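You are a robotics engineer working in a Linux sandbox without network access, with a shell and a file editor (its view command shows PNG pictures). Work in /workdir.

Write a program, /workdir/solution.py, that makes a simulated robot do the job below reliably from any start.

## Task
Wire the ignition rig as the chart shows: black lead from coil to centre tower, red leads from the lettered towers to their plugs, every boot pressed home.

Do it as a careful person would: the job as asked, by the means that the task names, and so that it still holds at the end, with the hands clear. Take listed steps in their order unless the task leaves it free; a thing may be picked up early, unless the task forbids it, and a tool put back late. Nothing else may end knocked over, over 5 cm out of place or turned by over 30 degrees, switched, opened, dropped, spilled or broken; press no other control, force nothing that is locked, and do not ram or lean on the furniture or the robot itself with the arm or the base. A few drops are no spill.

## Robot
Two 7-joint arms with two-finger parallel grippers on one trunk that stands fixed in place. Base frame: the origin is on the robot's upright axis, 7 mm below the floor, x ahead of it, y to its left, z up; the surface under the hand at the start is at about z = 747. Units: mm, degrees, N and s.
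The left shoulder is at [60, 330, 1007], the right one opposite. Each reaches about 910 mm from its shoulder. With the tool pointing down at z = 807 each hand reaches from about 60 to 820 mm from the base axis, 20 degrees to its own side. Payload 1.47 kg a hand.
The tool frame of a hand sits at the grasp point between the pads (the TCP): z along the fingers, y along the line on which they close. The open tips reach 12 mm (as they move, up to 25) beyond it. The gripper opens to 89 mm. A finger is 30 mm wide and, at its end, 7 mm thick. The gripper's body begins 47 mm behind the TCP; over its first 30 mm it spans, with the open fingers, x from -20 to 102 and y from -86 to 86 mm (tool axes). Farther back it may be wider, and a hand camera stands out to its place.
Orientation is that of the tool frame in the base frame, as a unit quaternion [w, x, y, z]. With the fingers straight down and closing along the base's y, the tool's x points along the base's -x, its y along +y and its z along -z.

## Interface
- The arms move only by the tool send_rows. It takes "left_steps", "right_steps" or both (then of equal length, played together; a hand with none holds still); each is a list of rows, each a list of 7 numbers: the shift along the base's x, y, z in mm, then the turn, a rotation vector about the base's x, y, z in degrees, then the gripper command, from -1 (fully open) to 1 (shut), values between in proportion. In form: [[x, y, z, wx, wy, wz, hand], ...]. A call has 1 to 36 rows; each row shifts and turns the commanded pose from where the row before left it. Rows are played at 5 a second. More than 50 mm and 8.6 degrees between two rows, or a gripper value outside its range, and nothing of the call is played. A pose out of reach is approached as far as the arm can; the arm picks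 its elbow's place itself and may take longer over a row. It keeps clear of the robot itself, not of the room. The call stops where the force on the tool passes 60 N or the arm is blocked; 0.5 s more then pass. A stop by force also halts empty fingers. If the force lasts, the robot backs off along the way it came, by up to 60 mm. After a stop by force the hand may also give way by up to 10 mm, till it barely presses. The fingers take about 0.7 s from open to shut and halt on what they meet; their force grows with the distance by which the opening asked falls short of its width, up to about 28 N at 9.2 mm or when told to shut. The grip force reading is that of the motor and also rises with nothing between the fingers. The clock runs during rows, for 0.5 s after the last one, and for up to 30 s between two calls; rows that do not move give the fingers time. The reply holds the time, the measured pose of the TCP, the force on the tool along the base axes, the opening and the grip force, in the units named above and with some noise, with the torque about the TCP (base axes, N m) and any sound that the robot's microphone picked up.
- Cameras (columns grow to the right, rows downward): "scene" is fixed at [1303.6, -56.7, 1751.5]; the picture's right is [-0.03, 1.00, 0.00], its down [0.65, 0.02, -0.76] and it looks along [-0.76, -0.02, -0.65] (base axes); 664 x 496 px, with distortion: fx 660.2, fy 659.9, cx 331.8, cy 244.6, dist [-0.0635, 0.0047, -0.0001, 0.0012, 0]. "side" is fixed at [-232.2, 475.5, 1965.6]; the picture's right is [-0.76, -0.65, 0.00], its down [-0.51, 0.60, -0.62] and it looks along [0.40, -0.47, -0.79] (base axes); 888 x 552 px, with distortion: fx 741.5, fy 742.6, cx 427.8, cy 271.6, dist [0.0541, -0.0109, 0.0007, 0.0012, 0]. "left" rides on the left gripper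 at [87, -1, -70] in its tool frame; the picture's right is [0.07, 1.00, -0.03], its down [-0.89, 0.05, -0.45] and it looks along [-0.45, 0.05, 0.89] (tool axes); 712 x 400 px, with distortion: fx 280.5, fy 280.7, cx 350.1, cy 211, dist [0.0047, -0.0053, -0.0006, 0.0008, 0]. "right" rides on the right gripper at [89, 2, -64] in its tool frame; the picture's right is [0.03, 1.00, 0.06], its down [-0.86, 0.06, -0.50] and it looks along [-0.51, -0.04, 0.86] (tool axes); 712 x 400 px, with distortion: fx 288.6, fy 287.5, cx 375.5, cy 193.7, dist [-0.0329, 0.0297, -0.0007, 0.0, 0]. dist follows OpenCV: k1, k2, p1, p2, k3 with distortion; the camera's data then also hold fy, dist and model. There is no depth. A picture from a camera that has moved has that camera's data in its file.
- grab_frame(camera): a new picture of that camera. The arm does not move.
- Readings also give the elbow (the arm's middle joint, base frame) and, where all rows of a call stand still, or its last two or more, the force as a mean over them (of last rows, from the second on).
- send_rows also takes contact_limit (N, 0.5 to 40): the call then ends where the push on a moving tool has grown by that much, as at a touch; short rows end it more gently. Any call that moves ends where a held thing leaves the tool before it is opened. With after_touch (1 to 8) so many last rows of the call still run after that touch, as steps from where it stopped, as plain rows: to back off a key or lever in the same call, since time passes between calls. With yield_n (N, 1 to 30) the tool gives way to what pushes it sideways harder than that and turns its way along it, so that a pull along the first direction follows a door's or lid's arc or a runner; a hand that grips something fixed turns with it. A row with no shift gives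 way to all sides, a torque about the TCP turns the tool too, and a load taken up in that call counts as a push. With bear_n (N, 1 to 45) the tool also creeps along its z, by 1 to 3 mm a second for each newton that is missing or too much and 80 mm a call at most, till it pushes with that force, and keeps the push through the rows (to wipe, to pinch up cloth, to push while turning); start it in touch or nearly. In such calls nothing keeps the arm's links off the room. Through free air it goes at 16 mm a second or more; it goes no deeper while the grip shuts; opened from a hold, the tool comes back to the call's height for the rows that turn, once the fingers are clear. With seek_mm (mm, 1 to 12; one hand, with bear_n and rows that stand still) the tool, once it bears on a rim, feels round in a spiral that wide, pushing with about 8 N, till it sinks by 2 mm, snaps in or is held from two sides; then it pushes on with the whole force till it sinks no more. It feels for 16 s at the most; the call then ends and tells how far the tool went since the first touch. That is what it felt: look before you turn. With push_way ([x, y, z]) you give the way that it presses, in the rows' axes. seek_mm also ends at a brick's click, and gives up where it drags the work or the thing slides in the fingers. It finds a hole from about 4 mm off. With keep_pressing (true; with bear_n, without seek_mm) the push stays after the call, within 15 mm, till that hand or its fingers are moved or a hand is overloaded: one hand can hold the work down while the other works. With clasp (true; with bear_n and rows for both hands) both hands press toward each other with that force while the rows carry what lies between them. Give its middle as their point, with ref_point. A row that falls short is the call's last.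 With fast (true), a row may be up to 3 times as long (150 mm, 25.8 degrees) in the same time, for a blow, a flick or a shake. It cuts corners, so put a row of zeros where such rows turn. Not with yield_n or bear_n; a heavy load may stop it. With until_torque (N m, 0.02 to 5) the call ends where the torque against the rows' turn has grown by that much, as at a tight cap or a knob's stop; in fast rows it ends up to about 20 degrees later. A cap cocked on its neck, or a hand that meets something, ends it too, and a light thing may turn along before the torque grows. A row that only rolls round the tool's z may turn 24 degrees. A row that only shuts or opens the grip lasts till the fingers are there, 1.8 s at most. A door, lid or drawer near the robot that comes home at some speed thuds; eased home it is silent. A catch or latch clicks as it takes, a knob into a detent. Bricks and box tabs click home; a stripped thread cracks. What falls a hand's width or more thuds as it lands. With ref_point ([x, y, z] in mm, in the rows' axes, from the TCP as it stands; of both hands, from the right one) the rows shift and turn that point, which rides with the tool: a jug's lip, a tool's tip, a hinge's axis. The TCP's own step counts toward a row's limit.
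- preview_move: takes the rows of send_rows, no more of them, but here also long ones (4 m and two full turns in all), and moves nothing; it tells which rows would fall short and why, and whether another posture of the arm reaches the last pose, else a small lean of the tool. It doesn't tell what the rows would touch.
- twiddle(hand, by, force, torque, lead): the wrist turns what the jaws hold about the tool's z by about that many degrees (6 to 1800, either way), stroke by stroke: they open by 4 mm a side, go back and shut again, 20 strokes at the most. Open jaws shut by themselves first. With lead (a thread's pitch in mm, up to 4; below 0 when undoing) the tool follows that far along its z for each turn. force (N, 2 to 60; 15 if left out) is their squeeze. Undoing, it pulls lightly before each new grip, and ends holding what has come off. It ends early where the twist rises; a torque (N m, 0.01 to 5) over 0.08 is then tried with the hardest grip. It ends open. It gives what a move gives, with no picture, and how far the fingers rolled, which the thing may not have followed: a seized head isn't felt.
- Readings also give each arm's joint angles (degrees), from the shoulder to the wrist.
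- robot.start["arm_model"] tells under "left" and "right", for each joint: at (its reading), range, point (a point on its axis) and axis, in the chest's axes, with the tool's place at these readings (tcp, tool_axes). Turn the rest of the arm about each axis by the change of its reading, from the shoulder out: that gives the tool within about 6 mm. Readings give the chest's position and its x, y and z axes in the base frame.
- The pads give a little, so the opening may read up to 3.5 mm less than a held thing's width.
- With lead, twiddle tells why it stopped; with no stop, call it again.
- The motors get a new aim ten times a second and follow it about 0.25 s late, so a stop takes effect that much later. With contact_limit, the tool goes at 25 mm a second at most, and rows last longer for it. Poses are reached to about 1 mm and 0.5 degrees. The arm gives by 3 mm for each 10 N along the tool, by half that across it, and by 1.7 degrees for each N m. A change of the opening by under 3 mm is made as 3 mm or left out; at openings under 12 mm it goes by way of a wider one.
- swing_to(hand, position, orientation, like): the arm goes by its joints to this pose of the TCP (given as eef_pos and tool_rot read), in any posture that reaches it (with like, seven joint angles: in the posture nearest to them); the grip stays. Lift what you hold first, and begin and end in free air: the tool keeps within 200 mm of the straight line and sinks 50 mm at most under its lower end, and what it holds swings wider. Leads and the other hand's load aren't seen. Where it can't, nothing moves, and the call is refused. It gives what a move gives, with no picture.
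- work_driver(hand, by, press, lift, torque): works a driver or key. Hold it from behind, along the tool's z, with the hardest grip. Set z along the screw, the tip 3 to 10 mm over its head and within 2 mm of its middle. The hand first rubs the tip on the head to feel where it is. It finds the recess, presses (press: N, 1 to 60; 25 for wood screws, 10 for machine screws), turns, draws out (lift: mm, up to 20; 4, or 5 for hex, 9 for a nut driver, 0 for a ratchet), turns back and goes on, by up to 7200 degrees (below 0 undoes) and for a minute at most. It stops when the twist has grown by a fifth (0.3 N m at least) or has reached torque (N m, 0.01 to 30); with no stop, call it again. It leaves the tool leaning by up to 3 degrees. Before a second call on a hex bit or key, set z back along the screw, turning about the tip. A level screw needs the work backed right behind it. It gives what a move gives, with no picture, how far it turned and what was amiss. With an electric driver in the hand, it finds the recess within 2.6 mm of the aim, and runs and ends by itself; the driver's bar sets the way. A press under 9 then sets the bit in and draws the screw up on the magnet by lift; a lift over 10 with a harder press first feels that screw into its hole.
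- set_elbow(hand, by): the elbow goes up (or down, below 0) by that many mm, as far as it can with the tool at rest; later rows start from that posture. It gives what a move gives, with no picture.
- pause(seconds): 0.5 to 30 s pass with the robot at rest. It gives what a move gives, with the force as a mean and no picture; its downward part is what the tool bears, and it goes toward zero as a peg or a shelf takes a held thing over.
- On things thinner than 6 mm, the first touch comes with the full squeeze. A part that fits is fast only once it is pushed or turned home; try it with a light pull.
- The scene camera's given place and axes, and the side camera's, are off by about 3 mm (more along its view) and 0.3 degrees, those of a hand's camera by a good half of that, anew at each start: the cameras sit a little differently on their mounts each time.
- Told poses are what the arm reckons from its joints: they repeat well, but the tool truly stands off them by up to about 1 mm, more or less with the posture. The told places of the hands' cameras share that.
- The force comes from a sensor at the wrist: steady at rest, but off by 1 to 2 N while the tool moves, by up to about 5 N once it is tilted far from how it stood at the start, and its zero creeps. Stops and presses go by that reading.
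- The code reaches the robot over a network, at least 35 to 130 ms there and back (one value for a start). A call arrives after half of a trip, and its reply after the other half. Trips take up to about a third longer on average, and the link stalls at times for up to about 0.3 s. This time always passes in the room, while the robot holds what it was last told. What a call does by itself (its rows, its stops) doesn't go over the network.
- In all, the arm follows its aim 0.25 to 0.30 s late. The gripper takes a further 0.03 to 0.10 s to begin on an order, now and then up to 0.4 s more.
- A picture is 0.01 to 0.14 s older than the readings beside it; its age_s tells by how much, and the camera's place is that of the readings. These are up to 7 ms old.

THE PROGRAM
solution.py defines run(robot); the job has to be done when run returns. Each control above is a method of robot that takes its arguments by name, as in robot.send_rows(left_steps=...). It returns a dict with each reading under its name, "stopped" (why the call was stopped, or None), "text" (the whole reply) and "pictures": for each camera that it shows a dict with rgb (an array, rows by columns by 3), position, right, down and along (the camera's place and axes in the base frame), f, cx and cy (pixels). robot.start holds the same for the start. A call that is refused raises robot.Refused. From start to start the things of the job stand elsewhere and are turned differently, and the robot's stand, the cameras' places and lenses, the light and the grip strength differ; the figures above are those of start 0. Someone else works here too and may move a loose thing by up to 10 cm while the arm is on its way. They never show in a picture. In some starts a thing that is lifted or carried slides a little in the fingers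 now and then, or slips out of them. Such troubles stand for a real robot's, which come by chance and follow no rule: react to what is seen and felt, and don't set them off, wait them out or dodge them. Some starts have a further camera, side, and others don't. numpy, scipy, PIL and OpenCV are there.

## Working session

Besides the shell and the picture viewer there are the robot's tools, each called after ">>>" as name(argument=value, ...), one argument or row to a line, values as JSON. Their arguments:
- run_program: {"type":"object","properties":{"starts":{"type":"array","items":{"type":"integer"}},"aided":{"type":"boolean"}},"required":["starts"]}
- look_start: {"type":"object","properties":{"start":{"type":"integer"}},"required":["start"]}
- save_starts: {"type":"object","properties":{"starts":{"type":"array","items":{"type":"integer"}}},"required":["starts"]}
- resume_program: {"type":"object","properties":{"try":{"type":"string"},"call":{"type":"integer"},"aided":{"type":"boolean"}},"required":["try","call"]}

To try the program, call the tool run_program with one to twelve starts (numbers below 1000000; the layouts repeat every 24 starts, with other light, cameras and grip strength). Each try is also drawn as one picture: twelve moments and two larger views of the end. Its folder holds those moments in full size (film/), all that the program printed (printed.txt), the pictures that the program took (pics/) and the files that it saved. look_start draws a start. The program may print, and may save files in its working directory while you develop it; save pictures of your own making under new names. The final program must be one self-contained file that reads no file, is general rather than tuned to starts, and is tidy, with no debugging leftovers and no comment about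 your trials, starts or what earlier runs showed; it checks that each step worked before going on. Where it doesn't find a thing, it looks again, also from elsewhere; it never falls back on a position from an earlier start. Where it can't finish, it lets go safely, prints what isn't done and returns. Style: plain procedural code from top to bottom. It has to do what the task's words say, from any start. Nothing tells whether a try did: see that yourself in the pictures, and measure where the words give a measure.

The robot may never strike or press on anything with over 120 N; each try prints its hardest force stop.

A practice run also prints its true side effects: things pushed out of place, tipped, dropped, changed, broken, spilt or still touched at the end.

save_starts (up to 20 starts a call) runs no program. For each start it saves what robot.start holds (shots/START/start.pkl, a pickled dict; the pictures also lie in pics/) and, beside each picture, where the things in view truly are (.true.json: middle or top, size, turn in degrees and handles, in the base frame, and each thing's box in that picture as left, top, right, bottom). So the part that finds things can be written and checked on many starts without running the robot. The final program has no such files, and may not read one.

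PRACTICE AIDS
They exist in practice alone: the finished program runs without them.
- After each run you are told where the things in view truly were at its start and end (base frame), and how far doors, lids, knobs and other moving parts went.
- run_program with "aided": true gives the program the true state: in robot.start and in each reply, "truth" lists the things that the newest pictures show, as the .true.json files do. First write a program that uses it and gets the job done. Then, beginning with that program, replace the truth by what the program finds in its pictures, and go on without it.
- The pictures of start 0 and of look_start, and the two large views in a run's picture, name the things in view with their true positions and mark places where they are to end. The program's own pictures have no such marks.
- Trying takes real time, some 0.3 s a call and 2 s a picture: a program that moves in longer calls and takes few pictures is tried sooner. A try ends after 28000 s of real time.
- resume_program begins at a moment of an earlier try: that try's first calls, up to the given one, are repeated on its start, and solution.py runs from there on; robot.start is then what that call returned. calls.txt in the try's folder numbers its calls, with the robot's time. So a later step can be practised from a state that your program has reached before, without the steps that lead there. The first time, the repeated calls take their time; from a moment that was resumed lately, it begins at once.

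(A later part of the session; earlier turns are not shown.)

```bash
cd /workdir/dev && ls parts && wc -l parts/* && cat build.sh && cat parts/10_head.py parts/20_geom.py parts/30_arm.py
```

```text
10_head.py
20_geom.py
30_arm.py
35_look.py
40_rig.py
45_chart.py
50_leads.py
60_plan.py
70_hands.py
80_run.py
   63 parts/10_head.py
   74 parts/20_geom.py
  197 parts/30_arm.py
   61 parts/35_look.py
   94 parts/40_rig.py
   37 parts/45_chart.py
  193 parts/50_leads.py
  135 parts/60_plan.py
  170 parts/70_hands.py
  217 parts/80_run.py
 1241 total
#!/bin/bash
cd /workdir/dev
case $1 in
 aided) cat parts/*.py aided.py debug.py > ../solution.py;;
 debug) cat parts/*.py debug.py > ../solution.py;;
 final) cat parts/*.py | grep -v '#DEBUG' > ../solution.py;;
esac
python3 -m pyflakes ../solution.py 2>/dev/null || python3 -m py_compile ../solution.py
wc -l ../solution.py
"""Wire the ignition rig: black lead first, then the red leads' plug ends, then their tower ends.

Lengths are in mm, angles in degrees, forces in N. The rig's frame has its origin on the table under the
centre tower, u pointing away from the robot, v to the left and z up.
"""
import itertools

import cv2
import numpy as np
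from scipy.optimize import least_squares, linear_sum_assignment
from scipy.spatial import cKDTree
from scipy.spatial.transform import Rotation

HANDS = ("left", "right")
SIDE = {"left": 1, "right": -1}
OTHER = {"left": "right", "right": "left"}
AHEAD, LEFTWARD, UP = np.eye(3)

# The rig's own dimensions: each terminal's tip, and the marks by which the rig is located.
PLUG_V = [-125.0 - 55.0 * k for k in range(4)]
TERMINALS = {"coil": (0, 125, 127), "centre": (0, 0, 135),
             "A": (-25, 25, 124), "B": (25, 25, 124), "C": (25, -25, 124), "D": (-25, -25, 124),
             **{str(k + 1): (-25, v, 52) for k, v in enumerate(PLUG_V)}}
CAP_LABELS = {"A": (-10.7, 31.8), "B": (10.7, 31.8), "C": (10.7, -31.8), "D": (-10.7, -31.8)}
MARKS = ([((u, v, 101.7), (10, 9)) for u, v in CAP_LABELS.values()]
         + [((32, v, 90), (17, 13)) for v in PLUG_V]
         + [((-16, v, 52), (14, 13)) for v in PLUG_V])

# The chart's line "Red leads: A to _, B to _, C to _, D to _": its words and numbers in percent of its length.
CHART_LINE_HEIGHT, CHART_LEAN = 50, 25
CHART_WORDS = [(0, 10), (12, 26.5)] + [(30 + 18.5 * k + a, 30 + 18.5 * k + b) for k in range(4)
                                       for a, b in ((0, 3.8), (5.3, 9.9), (11.4, 14.5))]
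CHART_NUMBERS = (43, 61.5, 80, 98.5)
NUMERALS = (((1, 8), (5, 10), (5, 0), (1, 0), (10, 0)),
            ((0, 8), (3, 10), (7, 10), (9, 8), (8, 5), (2, 2), (0, 0), (10, 0)),
            ((0, 8), (3, 10), (7, 10), (9, 8), (8, 6), (4, 5), (9, 4), (10, 2), (7, 0), (3, 0), (0, 2)),
            ((8, 0), (8, 10), (0, 2.5), (11, 2.5)))

# A boot's radius along its length, both in boot lengths; it runs on into the cable.
BOOT_PROFILE = np.array([(0.06, 0.2, 0.35, 0.5, 0.63, 0.76, 0.85, 0.95, 1.08, 1.22),
                         (0.19, 0.19, 0.19, 0.19, 0.19, 0.163, 0.132, 0.105, 0.078, 0.078)])
BOOT_LENGTH = 47
RED_CABLE = 472
TRACE_STEP = 10
CONTRAST = {"red": 1.6, "black": 3.0}

TABLE_EDGE = -340
ATTEMPTS = 7
STRAIGHT_ELBOW = 23
SEAT_DEPTH = 14
TAKE_OPENING = 26
ORDER = ("coil", "centre", "1", "2", "3", "4", "C", "B", "D", "A")
COLOUR = {name: "red" if len(name) == 1 else "black" for name in ORDER}
APPROACH = {"coil": -60, "centre": 50, "A": -45, "B": -35, "C": 45, "D": -25}

state = {}


def require(condition, trouble):
    if not condition:
        raise RuntimeError(trouble)


# ---------------------------------------------------------------- geometry

def norm(v):
    return np.linalg.norm(v, axis=-1)


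def unit(v):
    v = np.asarray(v, float)
    return v / np.maximum(norm(v)[..., None], 1e-9)


def across(v, axis):
    """The direction of v with its part along the axis taken out."""
    return unit(v - axis * np.sum(v * axis, -1, keepdims=True))


def turn(vector):
    return Rotation.from_rotvec(vector, degrees=True).as_matrix()


def turn_vector(matrix):
    return Rotation.from_matrix(matrix).as_rotvec(degrees=True)


def angle(a, b):
    return np.degrees(np.arccos(np.clip(np.sum(unit(a) * unit(b), -1), -1, 1)))


def grid(*ranges):
    return np.stack(np.meshgrid(*ranges, indexing="ij"), -1)


def from_rig(points, rig=None):
    rig = state["rig"] if rig is None else rig
    return np.asarray(points, float) @ turn(rig[3] * UP).T + rig[:3]


def to_rig(points):
    return (points - state["rig"][:3]) @ turn(state["rig"][3] * UP)


def rig_direction(azimuth):
    return turn((state["rig"][3] + azimuth) * UP)[:, 0]


# ---------------------------------------------------------------- cameras

def lens(view, rays):
    """Pixels of rays given in the camera's axes; far outside the picture for rays it can't see."""
    depth = np.maximum(rays[..., 2], 1e-6)
    x, y = rays[..., 0] / depth, rays[..., 1] / depth
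    k1, k2, p1, p2, k3 = view["dist"]
    r = np.minimum(x * x + y * y, 4.5)
    gain = 1 + r * (k1 + r * (k2 + r * k3))
    pixels = np.stack([view["f"] * (x * gain + 2 * p1 * x * y + p2 * (r + 2 * x * x)) + view["cx"],
                       view["fy"] * (y * gain + p1 * (r + 2 * y * y) + 2 * p2 * x * y) + view["cy"]], -1)
    unseen = (r >= 4.5) | (1 + r * (3 * k1 + r * (5 * k2 + r * 7 * k3)) < 0.2)
    return np.where(unseen[..., None], -1e4, pixels)


def project(view, points):
    return lens(view, (points - view["position"]) @ view["axes"].T)


def resample(image, pixels, outside=0):
    return cv2.remap(image, pixels.astype(np.float32), None, cv2.INTER_LINEAR, borderValue=outside)


def remounted(view, error):
    """The view with its camera moved and turned on the bracket."""
    position, axes = view["told"]
    return {**view, "position": position + error[:3] @ axes, "axes": turn(error[3:]).T @ axes}


# ---------------------------------------------------------------- the arms' reach and room

def forward(hand, joints):
    """Tool positions, tool axes, joint places and joint axes for rows of joint angles."""
    model = state["model"][hand]
    axes, shift, places, directions = np.eye(3)[None], state["chest"] + 0 * joints[:, :3], [], []
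    for point, axis, change in zip(np.array(model["point"]), unit(model["axis"]), (joints - model["at"]).T):
        places.append(axes @ point + shift)
        axes = axes @ turn(change[:, None] * axis)
        shift = places[-1] - axes @ point
        directions.append(axes @ axis)
    return (axes @ model["tcp"] + shift, axes @ np.transpose(model["tool_axes"]),
            np.stack(places, 1), np.stack(directions, 1))


def inverse(hand, positions, axes, seeds, rough=False):
    """Joint angles for these poses and their strain, infinite out of reach. Rough ones stay near the seeds."""
    low, high = np.transpose(state["model"][hand]["range"])
    low[3] = STRAIGHT_ELBOW
    weights, anchor = ([0.1, 0.1, 0.3, 0.3, 0.3, 0.3], 0.05) if rough else ([0.2, 0.2, 0.2, 1, 1, 1], 0)
    joints, swivel = np.atleast_2d(seeds), 0.0005 * np.eye(7)[2]
    for _ in range(45):
        position, tool, places, directions = forward(hand, joints)
        error = np.c_[positions - position, turn_vector(axes @ tool.transpose(0, 2, 1))] * weights
        effect = np.dstack([np.radians(np.cross(directions, position[:, None] - places)), directions]) * weights
        excess = joints - np.clip(joints, low + 22, high - 22)
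        pull = (effect @ error[..., None])[..., 0] - swivel * joints - 0.005 * excess - anchor * (joints - seeds)
        stiffness = (0.002 + anchor + swivel + 0.005 * (excess != 0))[:, None] * np.eye(7)
        step = np.linalg.solve(effect @ effect.transpose(0, 2, 1) + stiffness, pull[..., None])[..., 0]
        joints = np.clip(joints + step / np.maximum(1, abs(step).max(1, keepdims=True) / 20), low + 8, high - 8)
    strain = (np.sum((joints[:, [2, 4]] / (45, 120)) ** 4, 1) + 2 * (joints[:, 5] < 10) + np.sum((excess / 10) ** 2, 1))
    return joints, np.where(norm(error) < 0.5, strain, np.inf)


def postures(hand, positions, axes):
    """Every way found to reach the poses: the pose's index, the joint angles and the strain."""
    wrists = ((0, 80, 0), (-40, 70, 130), (40, 70, -130), (80, 50, 70), (-80, 50, -70), (0, -30, 150), (0, -30, -150))
    index = np.repeat(np.arange(len(positions)), len(wrists))
    seeds = np.tile([(20.0 * SIDE[hand], 10, 0, 100, *wrist) for wrist in wrists], (len(positions), 1))
    joints, strain = inverse(hand, positions[index], axes[index], seeds)
    good = np.flatnonzero(np.isfinite(strain))
    good = good[np.unique(np.c_[index, np.round(joints / 20)][good], axis=0, return_index=True)[1]]
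    return index[good], joints[good], strain[good]


def hand_boxes(hand, opening):
    """The hand as boxes (lower and upper corner) in the tool frame, to be mirrored in y."""
    half = opening / 2
    end = np.sqrt(55 ** 2 - (half - 9) ** 2) - 30
    eye, camera_axes = state["camera"][hand]
    x, _, z = eye - 18 * camera_axes[2]
    return np.array([[(-15, half, end - 39), (15, half + 7, end)],
                     [(-9, half + 7, end - 42), (9, half + 14, end - 10)],
                     [(-14, half + 3, -50), (14, half + 19, end - 38)],
                     [(-11, 0 if opening < 30 else half, end - 80), (11, half + 36, end - 50)],
                     [(-9, half + 36, end - 90), (9, half + 53, end - 61)],
                     [(-24, 0, -90), (24, 50, -47)],
                     [(-56, 0, -125), (90, 16, -88)],
                     [(x - 21, 0, z - 21), (x + 21, 21, z + 21)],
                     [(-38, 0, -200), (38, 48, -90)],
                     [(-50, 0, -295), (50, 50, -200)]], np.float32)


def box_corners(boxes):
    return np.where(np.array(list(itertools.product((0, 1), repeat=3)), bool), boxes[:, 1:], boxes[:, :1])


def clearance(hand, opening, positions, axes, balls):
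    """For each pose, the least gap between the hand and the balls (x, y, z, radius)."""
    boxes, gaps = hand_boxes(hand, opening), []
    for position, tool in zip(positions, axes):
        local = ((balls[:, :3] - position) @ tool).astype(np.float32)
        local[:, 1] = abs(local[:, 1])
        near = np.all(abs(local - (30, 0, -135)) < np.add((130, 130, 200), balls[:, 3:]), 1)
        beyond = np.maximum(boxes[:, :1] - local[near], local[near] - boxes[:, 1:])
        gaps.append(np.min(norm(np.maximum(beyond, 0)) - balls[near, 3], initial=40))
    return np.array(gaps)


def table_clearance(hand, opening, positions, axes):
    """For each pose, the hand's least height over the table or the rig's plate."""
    corners = box_corners(hand_boxes(hand, opening)).reshape(-1, 3)
    u, v, z = to_rig(positions[:, None] + np.r_[corners, corners * (1, -1, 1)] @ axes.swapaxes(1, 2)).T
    return np.min(z - 6 * ((abs(u) < 67) & (v > -352) & (v < 187)), 0)


def rod(start, end, radius):
    """Balls that fill a rod."""
    points = np.linspace(start, end, int(norm(np.subtract(end, start)) / radius * 1.5) + 2)
    return np.c_[points, np.full(len(points), radius)]


def arm_balls(hand):
    places = forward(hand, reading(hand, "joint angles")[None])[2][0]
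    position, axes = tool_pose(hand)
    eye, camera_axes = state["camera"][hand]
    links = [(places[0] - 270 * UP, places[0], 70), (places[0], places[2], 70), (places[2], places[3], 70),
             (places[3], places[4], 70), (places[4], position - 247 * axes[:, 2], 60)]
    parts = [((0, 0, -247), (0, 0, -85), 52), ((0, -50, -50), (0, 50, -50), 25), ((0, 0, -40), (0, 0, 5), 24),
             ((40, 0, -130), eye - 18 * camera_axes[2], 27)]
    return np.vstack([rod(*link) for link in links]
                     + [rod(position + axes @ start, position + axes @ end, radius) for start, end, radius in parts])


def rig_balls():
    """The rig, and the room behind it that the chart may take."""
    parts = [rod((0, 125, 20), (0, 125, 82), 29), rod((31, -108, 73), (31, -306, 73), 20)]
    parts += [rod((u, 185, 3), (u, -350, 3), 3) for u in (-62, -50)]
    for rim in turn(np.arange(0, 360, 15)[:, None] * UP)[:, 0]:
        parts.append(rod(rim * 40 + 10 * UP, rim * 36 + 92 * UP, 11))
    for name, tip in TERMINALS.items():
        inward = AHEAD if name.isdigit() else -UP
        parts += [rod(tip + 3 * inward, tip + 15 * inward, 4), rod(tip + 20 * inward, tip + 35 * inward, 8)]
    parts += [rod((125 + z / 4, 0, z), (125 + z / 4, -480, z), 40) for z in range(20, 280, 40)]
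    balls = np.vstack(parts)
    return np.c_[from_rig(balls[:, :3]), balls[:, 3]]


# ---------------------------------------------------------------- moving

def call(control, **arguments):
    reply = getattr(state["robot"], control)(**arguments)
    log(control, arguments, reply)  #DEBUG
    state["reading"] = reply
    state["heard"] += str(reply.get("heard", ""))
    return reply["stopped"]


def reading(hand, name):
    return np.array(state["reading"][f"{hand}_{name}"], float)


def tool_pose(hand):
    return reading(hand, "eef_pos"), Rotation.from_quat(np.roll(reading(hand, "tool_rot"), -1)).as_matrix()


def slide(hand, shift=(0, 0, 0), rotation=(0, 0, 0), pace=25.0, rest=0, **options):
    """A straight move at up to pace mm a row, then rows of rest; gives why it was stopped, if it was."""
    count = int(np.clip(np.ceil(max(norm(shift) / pace, norm(rotation) / 7)), 1, 36 - rest))
    grip = [state["grip"][hand]]
    rows = [(np.r_[shift, rotation] / count).tolist() + grip] * count + [[0] * 6 + grip] * rest
    return call("send_rows", **{f"{hand}_steps": rows}, **options)


def slide_to(hand, position, axes, **options):
    here, tool = tool_pose(hand)
    return slide(hand, position - here, turn_vector(axes @ tool.T), **options)


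def set_opening(hand, width):
    state["grip"][hand] = float(np.interp(width, (0, 21.5, 44.7, 88.7), (1, 0.5, 0, -1)))
    slide(hand)


def swing(hand, position, axes, joints):
    try:
        stopped = call("swing_to", hand=hand, position=position.tolist(), like=joints.tolist(),
                       orientation=np.roll(Rotation.from_matrix(axes).as_quat(), 1).tolist())
    except state["robot"].Refused:
        print(" REFUSED", hand, reading(hand, "joint angles").astype(int), joints.astype(int), end="")  #DEBUG
        stopped = slide_to(hand, position, axes)
        print(" rows:", stopped, round(norm(tool_pose(hand)[0] - position)), reading(hand, "joint angles").astype(int), end="")  #DEBUG
        if norm(tool_pose(hand)[0] - position) > 30:
            stopped = "it found no way"
    if stopped:
        raise RuntimeError(f"the {hand} arm was stopped: {stopped}")


def travel(hand, position, axes, like, height=0):
    """Go to a pose in short swings: up to this height over the table, across, and down."""
    joints = inverse(hand, position, axes, like)[0][0]
    ends = np.array([reading(hand, "joint angles"), joints])
    places, tools = forward(hand, ends)[:2]
    raised = np.maximum(places, (-np.inf, -np.inf, state["rig"][2] + height))
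    tops = inverse(hand, raised, tools, ends, rough=True)[0]
    hops = int(max(norm(raised[1] - raised[0]) / 220, abs(tops[1] - tops[0]).max() / 60)) + 1
    way = np.linspace(*tops, hops + 1)
    way = inverse(hand, np.linspace(*raised, hops + 1), forward(hand, way)[1], way, rough=True)[0]
    climbs = raised[:, 2] - places[:, 2] > 20
    for stop in way[1 - climbs[0]:hops + climbs[1]]:
        place, tool = forward(hand, stop[None])[:2]
        swing(hand, place[0], tool[0], stop)
    swing(hand, position, axes, joints)


def free_height():
    """The height at which an empty hand clears the rig and the leads that arch over it."""
    return 310 if state["wired"] else 200


def park(hand):
    position = np.array([330.0, SIDE[hand] * 490, 1070])
    if norm(position - reading(hand, "eef_pos")) > 20:
        axes = turn(SIDE[hand] * 30 * UP) @ turn(-12 * LEFTWARD) @ np.diag([1, -1, -1])
        travel(hand, position, axes, np.array([0.0, 0, 0, 110, 0, 80, 0]), free_height())
```

```bash
cd /workdir/dev && cat parts/35_look.py parts/40_rig.py parts/45_chart.py
```

```text
# ---------------------------------------------------------------- looking

def fill_hull(mask, view, points, margin=0):
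    local = (points - view["position"]) @ view["axes"].T
    local[:, 2] = np.maximum(local[:, 2], norm(local[:, :2]) / 1.9)
    pixels = lens(view, local)
    pixels = pixels[pixels[:, 0] > -1e3]
    if len(pixels) > 2:
        hull = cv2.convexHull(np.round(pixels).astype(np.int32))
        cv2.fillConvexPoly(mask, hull, 1)
        cv2.polylines(mask, [hull], True, 1, 2 * margin + 1)


def hidden_by_robot(view):
    """Where a hand camera's picture shows its own fingers or the other arm."""
    hand, mask = view["hand"], np.zeros(view["rgb"].shape[:2], np.uint8)
    position, axes = tool_pose(hand)
    for corners in box_corners(hand_boxes(hand, reading(hand, "grip_width"))[:6]):
        for mirror in (1, -1):
            fill_hull(mask, view, position + (corners * (1, mirror, 1)) @ axes.T, 9)
    globe = unit(grid(*[[-1, -0.4, 0.4, 1]] * 3).reshape(-1, 3))
    for ball in arm_balls(OTHER[hand]):
        if angle(ball[:3] - view["position"], view["axes"][2]) < 70:
            fill_hull(mask, view, ball[:3] + ball[3] * globe)
    return mask


def grab(hand):
    reply = state["robot"].grab_frame(camera=hand)
    picture = reply["pictures"][hand]
    view = {key: picture[key] for key in ("rgb", "f", "cx", "cy")}
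    view.update(hand=hand, fy=picture.get("fy", picture["f"]), dist=picture.get("dist", np.zeros(5)),
                told=(picture["position"], np.array([picture[key] for key in ("right", "down", "along")])))
    view = remounted(view, state["mount"][hand])
    view["hidden"] = hidden_by_robot(view)
    log_view(view, reply)  #DEBUG
    return view


def look(hand, eye, target, yaw=0):
    """Pictures (one, or none if the place is out of reach) of the target from about this place."""
    seat, camera_axes = state["camera"][hand]
    shoulder = state["chest"] + state["model"][hand]["point"][0]
    pulls, turns = grid(np.arange(0, 200, 35), np.arange(-45, 46, 15)).reshape(-1, 2).T
    eyes = eye + pulls[:, None] * across(shoulder - eye, UP)
    along = unit(target - eyes)
    down = across(-turn((yaw + turns)[:, None] * UP)[..., 0], along)
    axes = np.stack([np.cross(down, along), down, along], -1) @ camera_axes
    positions = eyes - axes @ seat
    index, joints, strain = postures(hand, positions, axes)
    costs = strain + (pulls / 25 + (turns / 20) ** 2)[index] + norm(joints - reading(hand, "joint angles")) / 100
    costs += 1000 * (clearance(hand, 89, positions, axes, obstacles(hand))[index] < 25)
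    if costs.min(initial=1000) >= 1000:
        return []
    best = costs.argmin()
    travel(hand, positions[index[best]], axes[index[best]], joints[best], free_height())
    if reading(hand, "grip_width") < 80:
        set_opening(hand, 89)
    return [grab(hand)]


# ---------------------------------------------------------------- finding the rig

def mark_template(index, pitch):
    """A mark's brightness seen from above: a letter's label, a plug's label with its dot, or a plug."""
    (u0, v0, _), (half_u, half_v) = MARKS[index]
    fine = 4
    cells = [round(half / pitch) for half in (half_u, half_v)]
    u, v = np.moveaxis(grid(*[(np.arange((2 * n + 1) * fine) + 0.5) / fine - n - 0.5 for n in cells]) * pitch, -1, 0)
    if index < 4:
        shade = 1.0 * ((abs(u) < 7.3) & (abs(v) < 6.2)) - 0.35 * ((abs(u) < 4.5) & (abs(v) < 4))
    elif index < 8:
        u = u + u0
        shade = (0.3 * ((abs(u - 25) < 9.5) & (abs(v) < 9)) - 0.3 * ((abs(u - 25) < 6.5) & (abs(v) < 4.5))
                 - 0.6 * (np.hypot(u - 42, v) < 5.5))
    else:
        u = u + u0
        shade = np.maximum(1.0 * ((u > -19) & (abs(v) < np.where(u > -10, 7.7, 4.5))), 0.4 * ((u > -25) & (abs(v) < 3)))
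    shade = cv2.GaussianBlur(shade.astype(np.float32), (0, 0), 0.7 * fine / pitch)
    return cv2.resize(shade, None, fx=1 / fine, fy=1 / fine, interpolation=cv2.INTER_AREA)


def paleness(view):
    return view["rgb"][..., 1:].mean(-1, dtype=np.float32)


def search_rig(views):
    """The rig's rough place (x, y, table height, yaw) and how well its marks match there."""
    pitch, table = 1.5, state["rig"][2]
    plane = grid(np.arange(-300, 300, pitch), np.arange(-560, 330, pitch), [0.0])[:, :, 0]
    templates = [mark_template(i, pitch) for i in (0, 4, 8)]
    images = [paleness(view) for view in views]
    best = (-1, None)
    for yaw in range(-36, 37, 3):
        frame = np.array([600, 30, table, yaw], float)
        total = 0
        for kind, template in enumerate(templates):
            marks = [place for place, _ in MARKS[4 * kind:4 * kind + 4]]
            points = from_rig(plane + marks[0][2] * UP, frame)
            rows, columns = np.array(template.shape) // 2
            matches = [cv2.matchTemplate(resample(image, project(view, points)), template, cv2.TM_CCOEFF_NORMED)
                       for view, image in zip(views, images)]
            match = np.mean([cv2.dilate(np.maximum(m, 0) ** 2, np.ones((7, 7))) for m in matches], 0)
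            match = np.pad(cv2.GaussianBlur(match, (0, 0), 2), ((rows, rows), (columns, columns)))
            for u, v, _ in marks:
                total = total + np.roll(match, (-round(u / pitch), -round(v / pitch)), (0, 1)) / len(MARKS)
        if total.max() > best[0]:
            best = (total.max(), np.r_[from_rig(plane.reshape(-1, 3)[total.argmax()], frame), yaw])
    return best[1], best[0]


def sight_marks(view, rig, reach):
    """Indices and pixels of the marks that a view shows within reach of where they are expected."""
    pitch, image, indices, pixels = 0.5, paleness(view), [], []
    for index, (place, halves) in enumerate(MARKS):
        centre, axes = from_rig(place, rig), turn(rig[3] * UP).T[:2]
        sight = unit(view["position"] - centre)
        if index >= 8:
            axes[1] = unit(np.cross(sight, axes[0]))
        points = centre + grid(*[np.arange(-half - reach, half + reach + 0.1, pitch) for half in halves]) @ axes
        window = project(view, points)
        inner = round(reach / pitch)
        hidden = resample(view["hidden"], window, 1)[inner:-inner, inner:-inner]
        if hidden.any() or sight @ np.cross(*axes) < (0.85 if index >= 8 else 0.55):
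            continue
        match = cv2.matchTemplate(resample(image, window), mark_template(index, pitch), cv2.TM_CCOEFF_NORMED)
        match = cv2.resize(match, None, fx=5, fy=5, interpolation=cv2.INTER_LANCZOS4)
        shift = (np.array(np.unravel_index(match.argmax(), match.shape)) - 2) / 5 * pitch - reach
        if match.max() > 0.6 and abs(shift).max() < reach - 0.5:
            indices.append(index)
            pixels.append(project(view, centre + shift @ axes))
    return indices, np.reshape(pixels, (-1, 2))


def fit_rig(views, rig):
    """Refine the rig's place together with both cameras' seats; gives the number of marks that agree."""
    places = np.array([place for place, _ in MARKS], float)
    spread = np.tile([1.7, 1.7, 2.5, 0.2, 0.2, 0.2], 2)
    values = np.r_[rig, state["mount"]["left"], state["mount"]["right"]]

    def seated(values):
        mounts = dict(zip(HANDS, values[4:].reshape(2, 6)))
        return [remounted(view, mounts[view["hand"]]) for view in views]

    def misses(values):
        return np.concatenate([project(view, from_rig(places[indices], values[:4])) - pixels
                               for view, (indices, pixels) in zip(seated(values), sightings)])

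    for reach in (10, 5, 3):
        sightings = [sight_marks(view, values[:4], reach) for view in seated(values)]
        values = least_squares(lambda x: np.r_[misses(x).ravel(), x[4:] / spread], values, loss="soft_l1").x
    state["debug"] = (sightings, misses(values), seated(values))  #DEBUG
    return values[:4], dict(zip(HANDS, values[4:].reshape(2, 6))), int(np.sum(norm(misses(values)) < 2))


# ---------------------------------------------------------------- reading the chart

def find_red_line(view):
    """Start and end of the chart's line of red text, found by the pattern of its words."""
    red, green, _ = np.moveaxis(cv2.GaussianBlur(view["rgb"].astype(np.float32), (0, 0), 1.2), -1, 0)
    ink = np.minimum(cv2.morphologyEx((red - green) / (red + green + 10), cv2.MORPH_TOPHAT, np.ones((25, 25))), 0.2)
    plane = grid(range(-130, 150, 2), range(460, -460, -2), [CHART_LINE_HEIGHT])[:, :, 0]
    best = (-np.inf, None)
    for yaw in range(-25, 26):
        points = plane @ turn(yaw * UP).T + (160, -200, 0)
        rows = cv2.blur(resample(ink, project(view, from_rig(points))) * (points[..., 0] > 70), (1, 5))
        for length in range(325, 445, 4):
            words = np.searchsorted(np.ravel(CHART_WORDS), 50 + 100 * np.arange(-240, 241, 2) / length) % 2
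            match = cv2.filter2D(rows, -1, (words - np.convolve(words, np.ones(17) / 17, "same"))[None])
            if match.max() > best[0]:
                half = length / 2 * turn(yaw * UP)[:, 1]
                best = (match.max(), points.reshape(-1, 3)[match.argmax()] + [half, -half])
    return from_rig(best[1])


def numeral_template(stroke):
    image = np.full((136, 88), 255, np.uint8)
    cv2.polylines(image, [np.int32(np.multiply(stroke, (5.3, 9)) + (17, 23))], False, 0, 17)
    return cv2.GaussianBlur(image.astype(np.float32), (0, 0), 7)[::4, ::4]


def match_numbers(view):
    """For each tower's number on the chart, how like each numeral it looks."""
    start, end = find_red_line(view)
    onward, image = unit(end - start), paleness(view)
    window = grid(range(-26, 27), range(-18, 19)) @ [turn(-CHART_LEAN * onward) @ UP, onward] * norm(end - start) / 620
    numbers = [resample(image, project(view, start + place / 100 * (end - start) + window)) for place in CHART_NUMBERS]
    state["debug"] = [numeral_template(s) for s in NUMERALS] + numbers; state["len"] = norm(end - start)  #DEBUG
    return np.array([[cv2.matchTemplate(number, numeral_template(stroke), cv2.TM_CCOEFF_NORMED).max()
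                      for stroke in NUMERALS] for number in numbers])
```

```bash
cd /workdir/dev && cat parts/50_leads.py parts/60_plan.py
```

```text
# ---------------------------------------------------------------- finding boots and cables

def hidden_by_rig(view):
    mask, rim = view["hidden"].copy(), turn(np.arange(0, 360, 20)[:, None] * UP)[:, 0]
    drums = [np.vstack([rim * radius + (0, v, z) for radius, z in levels])
             for v, levels in ((0, ((44, 10), (52, 55), (52, 95), (40, 122))), (125, ((30, 10), (30, 104))))]
    blocks = [grid((12, 50), (-95, -320), (6, 90))]
    blocks += [grid((-20, 15), (-9, 9), (-9, 9)) + TERMINALS[name] for name in state["wired"] if name.isdigit()]
    for body in drums + blocks:
        fill_hull(mask, view, from_rig(body.reshape(-1, 3)), 1)
    return mask


def shaded(view):
    """The view with, for each colour of lead, an image of how lead-like and whether visible its pixels are."""
    rgb = cv2.GaussianBlur(view["rgb"].astype(np.float32), (0, 0), 0.7)
    seen = 1 - hidden_by_rig(view).astype(np.float32)
    red, green, blue = np.moveaxis(rgb, -1, 0)
    cues = np.dstack([(red - 1.5 * green + 0.5 * blue) / (red + green + 10),
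                      (blue - red) / (red + blue + 10), -np.log(red + 6), seen])
    table = np.r_[grid(range(-330, -80, 10), range(-450, 220, 10), [0]).reshape(-1, 3),
                  grid(range(-330, 150, 10), range(220, 500, 10), [0]).reshape(-1, 3)]
    samples = resample(cues, project(view, from_rig(table))[None])[0]
    samples = samples[samples[:, 3] == 1]
    redness, greyness, darkness, _ = np.moveaxis(cues - np.median(samples if len(samples) > 30 else cues[::9, ::9].reshape(-1, 4), 0), -1, 0)
    return {**view, "red": np.dstack([np.clip((redness - 0.07) / 0.33, 0, 1), seen]),
            "black": np.dstack([np.clip(greyness / 0.5, 0, 0.4) + np.clip(darkness / 2.2, 0, 0.9), seen])}


def boot_scores(views, colour, boots, lengths, margin):
    """How well the outlines of these boots (mouth, axis) match the pictures, at most 1."""
    along, radius = np.tile(BOOT_PROFILE, 2)
    count = len(along) // 2
    face = np.linspace(-0.7, 0.7, 5)
    outward = np.r_[np.ones(count), -np.ones(count), 0 * face][:, None]
    lateral = np.r_[radius * outward[:-5, 0], face * radius[0]][:, None]
    bulge = np.r_[0 * along, np.sqrt(1 - face ** 2) * radius[0]][:, None]
    along = np.r_[along, 0 * face][:, None]
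    weights = np.r_[np.full(2 * count, 0.36 / count), np.full(5, 0.28 / 5)]
    mouths, axes, lengths = boots[:, :1], boots[:, 1:], np.reshape(lengths, (-1, 1, 1))
    total, share = 0, 0
    for view in views:
        sight = view["position"] - (mouths - 15 * axes)
        reach = np.maximum(margin, 0.7 * norm(sight)[..., None] / view["f"])
        sight = unit(sight)
        side, onward = unit(np.cross(axes, sight)), across(axes, sight)
        outline = mouths + lengths * (lateral * side - along * axes + bulge * abs(np.sum(axes * sight, -1, keepdims=True)) * onward)
        normal = reach * (outward * side + (outward == 0) * onward)
        inner, outer = (resample(view[colour], project(view, outline + sign * normal)) for sign in (-1, 1))
        edges = np.tanh(CONTRAST[colour] * (inner - outer)[..., 0]) - np.maximum(0.4 - inner[..., 0], 0) * 2
        visible = weights * inner[..., 1] * outer[..., 1]
        total, share = total + np.sum(edges * visible, -1), share + visible.sum(-1)
    return total / np.maximum(share + 0.1, min(len(views), 2))


def refine_boots(views, colour, boots, rounds, sizing=0.0):
    """Fit each boot by a shrinking random search; gives the boots, their lengths and their scores."""
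    random, trials = np.random.default_rng(0), 60
    lengths = np.full(len(boots), float(BOOT_LENGTH))
    for spread in np.geomspace(2.5, 0.4, rounds):
        noise = random.normal(size=(len(boots), trials, 7)) * spread
        axes = unit(boots[:, None, 1] + noise[..., 3:6] * (0.04, 0.04, 0.08))
        mouths = boots[:, None, 0] + 20 * (axes - boots[:, None, 1]) + noise[..., :3] * (0.7, 0.7, 1.5)
        tried, sizes = np.stack([mouths, axes], 2), np.clip(lengths[:, None] + sizing * noise[..., 6], 41, 53)
        scores = boot_scores(views, colour, tried.reshape(-1, 2, 3), sizes, max(spread, 0.8)).reshape(-1, trials)
        best = np.arange(len(boots))[:, None], np.argsort(-scores)[:, :8]
        boots, lengths = tried[best].mean(1), sizes[best].mean(1)
        boots[:, 1] = unit(boots[:, 1])
    return boots, lengths, boot_scores(views, colour, boots, lengths, 2.0)


def distinct(boots, scores, stations, most):
    """Indices of the best boots, without those that meet a better one at these distances from the mouth."""
    marks = boots[:, :1] - np.array(stations)[:, None] * boots[:, 1:]
    kept, rest = [], np.argsort(-scores)
    while len(rest) and len(kept) < most:
        kept.append(rest[0])
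        rest = rest[norm(marks[rest, None] - marks[rest[0], :, None]).min((1, 2)) > 9]
    return kept


def boot_template(yaw, pitch):
    place = grid(*[np.arange(-40, 41, pitch)] * 2) @ turn(yaw * UP)[:2, :2]
    along = (20 - place[..., 0]) / BOOT_LENGTH
    outside = np.maximum(abs(place[..., 1]) - BOOT_LENGTH * np.interp(along, *BOOT_PROFILE), place[..., 0] - 20)
    inner, outer = (np.exp(-((outside - offset) / 2.5) ** 2) * (along < 1.2) for offset in (-2.5, 3))
    return (inner / inner.sum() - outer / outer.sum()).astype(np.float32)


def boot_guesses(view, colour, low, high, most):
    """Boots that one picture suggests between these corners of the rig's frame."""
    pitch, yaws, guesses = 2.0, np.arange(0, 360, 15), []
    templates = [boot_template(yaw, pitch) for yaw in yaws]
    for height in np.arange(low[2] + 15, high[2], 50):
        points = from_rig(grid(np.arange(low[0], high[0], pitch), np.arange(low[1], high[1], pitch), [height])[:, :, 0])
        image = resample(view[colour], project(view, points)).prod(-1)
        matches = np.array([cv2.filter2D(image, -1, template) for template in templates])
        match = matches.max(0)
        peaks = np.flatnonzero((match == cv2.dilate(match, np.ones((7, 7)))) & (match > 0.1))
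        for peak in peaks[np.argsort(-match.flat[peaks])[:most]]:
            point, fits = points.reshape(-1, 3)[peak], matches.reshape(len(yaws), -1)[:, peak]
            ray = (view["position"] - point) / (view["position"] - point)[2]
            flat = rig_direction(yaws[fits.argmax()])
            axes = unit([sign * flat + slope * UP for sign in (1, -1) for slope in (0, -0.5, -1.3)])
            guesses += [np.stack([point + rise * ray + 20 * axes, axes], 1) for rise in range(-21, 25, 7)]
    return guesses


def find_boots(views, colour, low, high, most):
    """The free boots seen between these corners of the rig's frame, best first, and their scores."""
    guesses = sum((boot_guesses(view, colour, low, high, most) for view in views), [])
    if not guesses:
        return np.zeros((0, 2, 3)), np.zeros(0)
    boots = np.concatenate(guesses)
    scores = np.concatenate([boot_scores(views, colour, part, BOOT_LENGTH, 2.5) for part in np.array_split(boots, 10)])
    boots, _, scores = refine_boots(views, colour, boots[distinct(boots, scores, [10], 2 * most)], 10)
    for name in state["wired"]:
        scores[norm((boots - seat_of(name)).swapaxes(1, 2) @ (1, -20)) < 25] = 0
    kept = distinct(boots, scores, [3, 11, 19, 27, 35], most)
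    return boots[kept], scores[kept]


def likeness(views, colour, points):
    """How well the views agree that a lead of this colour passes through these points, from 0 to 1."""
    samples = np.array([resample(view[colour], project(view, points)) for view in views])
    miss = np.maximum(1 - samples[..., 0], 0) ** 2 * samples[..., 1]
    return 1 - np.sqrt((miss.sum(0) + 0.03) / (samples[..., 1].sum(0) + 0.15))


def clutter(views):
    """Balls where red leads lie on the table."""
    points = from_rig(grid(range(-380, -40, 3), range(-520, 460, 3), [5])[:, :, 0])
    points = points[likeness(views, "red", points) > 0.62]
    return np.c_[points, np.full(len(points), 2.5)]


def apart_from(balls, boot, beyond):
    """The balls that belong neither to this boot nor to the cable next to it."""
    behind = np.clip((boot[0] - balls[:, :3]) @ boot[1], -50 if beyond else 8, 90)
    offsets = (balls[:, :3] - boot[0] + behind[:, None] * boot[1])[:, :2]
    return balls[norm(offsets) > np.interp(behind, (8, 12, 35, 50, 90), (15, 11, 11, 7, 12))]


def trace_cable(views, boot, ends):
    """Follow the red cable from a boot by a beam search.

    Gives the cost of the best way to each of the ends, those ways, and the way as far as it is plainly seen.
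    """
    count = round(RED_CABLE / TRACE_STEP) + 4
    bends = np.array([(0, 0)] + [(bend * np.cos(a), bend * np.sin(a)) for bend, n in ((0.1, 6), (0.23, 8), (0.42, 8))
                                 for a in np.arange(n) * 2 * np.pi / n])
    tails = ends[:, 0] - BOOT_LENGTH * ends[:, 1]
    ways, headings, costs = (boot[0] - BOOT_LENGTH * boot[1])[None, None], -boot[1:], np.zeros(1)
    best_costs, best_ways, plain = np.full(len(ends), 99.0), [ways[0]] * len(ends), ways[0]
    for done in range(1, count + 1):
        side = unit(np.cross(headings, UP + 1e-3))
        headings = unit(headings[:, None] + bends @ np.stack([side, np.cross(headings, side)], 1))
        points = ways[:, -1:] + TRACE_STEP * headings
        costs = (costs[:, None] + 1 - likeness(views, "red", points) + 4 * norm(bends) ** 2).ravel()
        order = np.argsort(costs)[:6000]
        points, headings = points.reshape(-1, 3), headings.reshape(-1, 3)
        cells = np.floor(np.c_[points[order] / 4, headings[order] / 0.25]) @ (1e10, 1e7, 1e4, 1e2, 1e1, 1)
        order = order[np.sort(np.unique(cells, return_index=True)[1])]
        regions = np.unique(np.floor(points[order] / 16) @ (1e4, 1e2, 1), return_inverse=True)[1]
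        grouped = np.argsort(regions, kind="stable")
        rank = np.arange(len(order)) - np.searchsorted(regions[grouped], regions[grouped])
        order = order[np.sort(grouped[rank < 10])][:500]
        ways = np.concatenate([ways[order // len(bends)], points[order, None]], 1)
        headings, costs = headings[order], costs[order]
        if done < count - 8:
            plain = ways[0] if costs[0] < 4 + 0.3 * done else plain
            continue
        gaps = tails[:, None] - ways[:, -1]
        ahead = np.sum(gaps * headings, -1)
        totals = (costs + (norm(gaps - ahead[..., None] * headings) / 5) ** 2 + (ahead / 12) ** 2
                  + 4 * norm(ends[:, 1:] - headings) ** 2 + ((done * TRACE_STEP + ahead - RED_CABLE) / 10) ** 2)
        for end in np.flatnonzero(totals.min(1) < best_costs):
            best_costs[end], best_ways[end] = totals[end].min(), ways[totals[end].argmin()]
    return best_costs, best_ways, plain


def looks_seated(views, terminal):
    """Whether every view that shows the terminal shows a lead all along the place of its boot."""
    mouth, axis = seat_of(terminal)
    points, least = mouth - np.arange(10, 50, 5)[None, :, None] * axis, 1
    for view in views:
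        pixels = project(view, points)
        cue = resample(np.maximum(view["red"], view[COLOUR[terminal]]), pixels)[..., 0]
        least = np.minimum(least, np.where(resample(view["hidden"], pixels, 1), 1, cue))
    note("seated", terminal, least.mean())  #DEBUG
    return least.mean() > 0.55


# ---------------------------------------------------------------- choosing grips

def seat_of(terminal):
    """The boot (mouth, axis) as it sits when pressed home on this terminal."""
    axis = rig_direction(0) if terminal.isdigit() else -UP
    return np.array([from_rig(TERMINALS[terminal]) + SEAT_DEPTH * axis, axis])


def obstacles(hand, terminal=None):
    """What this hand must not touch, apart from the boot on this terminal."""
    shoulder = state["chest"] + state["model"][hand]["point"][0]
    parts = [rig_balls(), arm_balls(OTHER[hand]) + (0, 0, 0, 10), rod(shoulder - 270 * UP, shoulder, 95)]
    for mouth, axis in (seat_of(name) for name in state["wired"] if name != terminal):
        parts += [rod(mouth - 7 * axis, mouth - 32 * axis, 9.5), rod(mouth - 40 * axis, mouth - 92 * axis, 5)]
    return np.vstack(parts)


def holding_pose(boot, sides, lean):
    """Tool poses that hold a boot, coming from these sides, with this angle between fingers and boot."""
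    (mouth, axis), cos, sin = boot, np.cos(np.radians(lean)), np.sin(np.radians(lean))
    x, z = axis * sin - sides * cos, axis * cos + sides * sin
    corner = mouth - axis * (30 * sin + 1) + 7 * sides
    return corner + 15 * x - 25 * z, np.stack([x, np.cross(z, x), z], -1)


def run_up(terminal, sides):
    """Where the straight way to a terminal begins, from the seat; without a terminal, the way to a boot."""
    if terminal is None:
        return -35 * sides
    length = 50 if terminal.isdigit() else 80 if terminal in CAP_LABELS else 0
    return -(SEAT_DEPTH + 24) * seat_of(terminal)[1] - length * sides


def holds(hand, boot, lean, solid, loose, terminal=None):
    """The ways to hold a boot at this lean: their sides, joint angles and costs."""
    first = across(-UP if abs(boot[1][2]) < 0.99 else rig_direction(0), boot[1])
    sides = turn(np.arange(0, 360, 7.5)[:, None] * boot[1]) @ first
    positions, axes = holding_pose(boot, sides, lean)
    opening = 22 if terminal else TAKE_OPENING
    floor = table_clearance(hand, opening, positions, axes)
    gap = np.minimum(*[clearance(hand, opening, positions - back * axes[..., 2], axes, solid) for back in (0, 25)])
    soft = clearance(hand, opening, positions, axes, loose)
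    costs = (np.maximum(12 - gap, 0) / 6) ** 2 + np.maximum(1 - floor, 0) + np.maximum(2 - soft, 0) / 2
    free = np.flatnonzero((gap > -3) & (floor > -5))
    index, joints, strain = postures(hand, positions[free], axes[free])
    index = free[index]
    strain += inverse(hand, (positions + run_up(terminal, sides))[index], axes[index], joints)[1] / 4
    links = forward(hand, joints)[2][:, 3:5]
    links = np.concatenate([links, links.mean(1, keepdims=True)], 1)
    room = np.minimum(links[..., 2] - state["rig"][2], np.min(norm(links[:, :, None] - solid[:, :3]) - solid[:, 3], -1))
    good = (room.min(1) > 75) & np.isfinite(strain)
    return sides[index][good], joints[good], (costs[index] + strain)[good]


def swept_angle(hand, starts, ends):
    """How far the tool turns on the way from each of these postures to each of those."""
    way = np.linspace(*np.broadcast_arrays(starts[:, None], ends[None]), 7)
    axes = forward(hand, way.reshape(-1, 7))[1].reshape(way.shape[:3] + (9,))
    return np.degrees(np.arccos(np.clip((np.sum(axes[1:] * axes[:-1], -1) - 1) / 2, -1, 1))).sum(0)


def plan_grips(hands, boot, terminal, loose, extra=0.0, beyond=0):
    """Ways to take this boot, either direct to the terminal or only to lay it aside, each with its cost.

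    With beyond, the "boot" is a piece of cable that far from the lead's end.
    """
    plans, loose = [], apart_from(loose, boot, beyond)
    extra += 9 * sum(norm(boot[0] - tried) < 15 for tried in state["tried"])
    liked = -UP if terminal.isdigit() else rig_direction(APPROACH[terminal])
    leans = {85: 0, 70: 1, 55: 4} if terminal.isdigit() or beyond else {45: 0, 55: 0.5, 68: 2, 85: 99}
    for hand, lean in itertools.product(hands, leans):
        solid = obstacles(hand)
        sides, joints, costs = holds(hand, boot, lean, solid, loose)
        if not len(costs):
            continue
        plan = {"hand": hand, "lean": lean, "boot": boot, "terminal": terminal, "loose": loose, "beyond": beyond}
        i = costs.argmin()
        plans.append({**plan, "cost": costs[i] + extra + 15, "side": sides[i], "joints": joints[i], "direct": False})
        if beyond:
            continue
        end_sides, end_joints, end_costs = holds(hand, seat_of(terminal), lean, solid, loose[:0], terminal)
        if len(end_costs):
            total = (costs[:, None] + end_costs + (angle(end_sides, liked) / 30) ** 2 + leans[lean] + extra
                     + (swept_angle(hand, joints, end_joints) / 130) ** 2)
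            i, j = np.unravel_index(total.argmin(), total.shape)
            plans.append({**plan, "cost": total[i, j], "side": sides[i], "joints": joints[i], "direct": True,
                          "end side": end_sides[j], "end joints": end_joints[j]})
    return plans


def plan_drags(way, terminal, loose):
    """Ways to move a lead's far end by its cable, for when the boot is unseen or hard to reach."""
    u, _, z = to_rig(way).T
    handy = np.flatnonzero((u > TABLE_EDGE) & (u < -85) & (z > -10) & (z < 110))
    plans = []
    for index in handy[handy >= 20][::-4][:4]:
        place, heading = way[index], unit(way[index] - way[index - 3])
        piece = np.array([np.maximum(place - 4 * UP, (-np.inf, -np.inf, state["rig"][2] + 8)), heading])
        beyond = RED_CABLE + BOOT_LENGTH - TRACE_STEP * index
        plans += plan_grips(HANDS, piece, terminal, loose, 2 + beyond / 60, beyond)
    return plans


def resting_places(plan):
    """Places and headings, in the rig's frame, where the held part of a lead could lie within easy reach."""
    mate = state["mate"][plan["terminal"]]
    if mate.isdigit() and mate in state["wired"]:
        radii, bends = grid(range(90, 250, 8), np.radians(range(70, 125, 5))).reshape(-1, 2).T
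        headings = np.c_[-np.cos(bends), np.sin(bends), 0 * bends]
        straights = RED_CABLE + BOOT_LENGTH - 10 - plan["beyond"] - radii * bends
        places = (TERMINALS[mate] - 35 * AHEAD + radii[:, None] * np.c_[-np.sin(bends), 1 - np.cos(bends), 0 * bends]
                  + straights[:, None] * headings)
        return places[straights > -30], headings[straights > -30]
    black = COLOUR[mate] == "black"
    spots = range(240, 340, 15) if black else range(-330 if mate in state["wired"] else -440, -240, 15)
    places = grid(range(-300, -130, 10), spots, [0]).reshape(-1, 3)
    headings = np.tile(LEFTWARD if black else -LEFTWARD, (len(places), 1))
    return places - plan["beyond"] * headings, headings


def resting_pose(plan):
    """The tool pose that lays the held lead down nearby, with its boot clear of the other leads."""
    places, headings = resting_places(plan)
    places[:, 2] = 9
    u, v, _ = (places + plan["beyond"] * headings).T
    astray = abs(u - np.clip(u, TABLE_EDGE + 40, np.where(v > 260, -70, -140)))
    places, headings = from_rig(places), headings @ turn(state["rig"][3] * UP).T
    bodies = places[:, None] + (plan["beyond"] - np.arange(0, 61, 10))[:, None] * headings[:, None]
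    room = np.minimum(cKDTree(plan["loose"][:, :2]).query(bodies[..., :2])[0].min(1), 40)
    positions, axes = holding_pose((places, headings), -UP, plan["lean"])
    strain = inverse(plan["hand"], positions, axes, np.tile(plan["joints"], (len(axes), 1)))[1]
    best = np.argmin(astray - room + norm(places - plan["boot"][0]) / 12 + 3 * np.minimum(strain, 100))
    return positions[best], axes[best]
```

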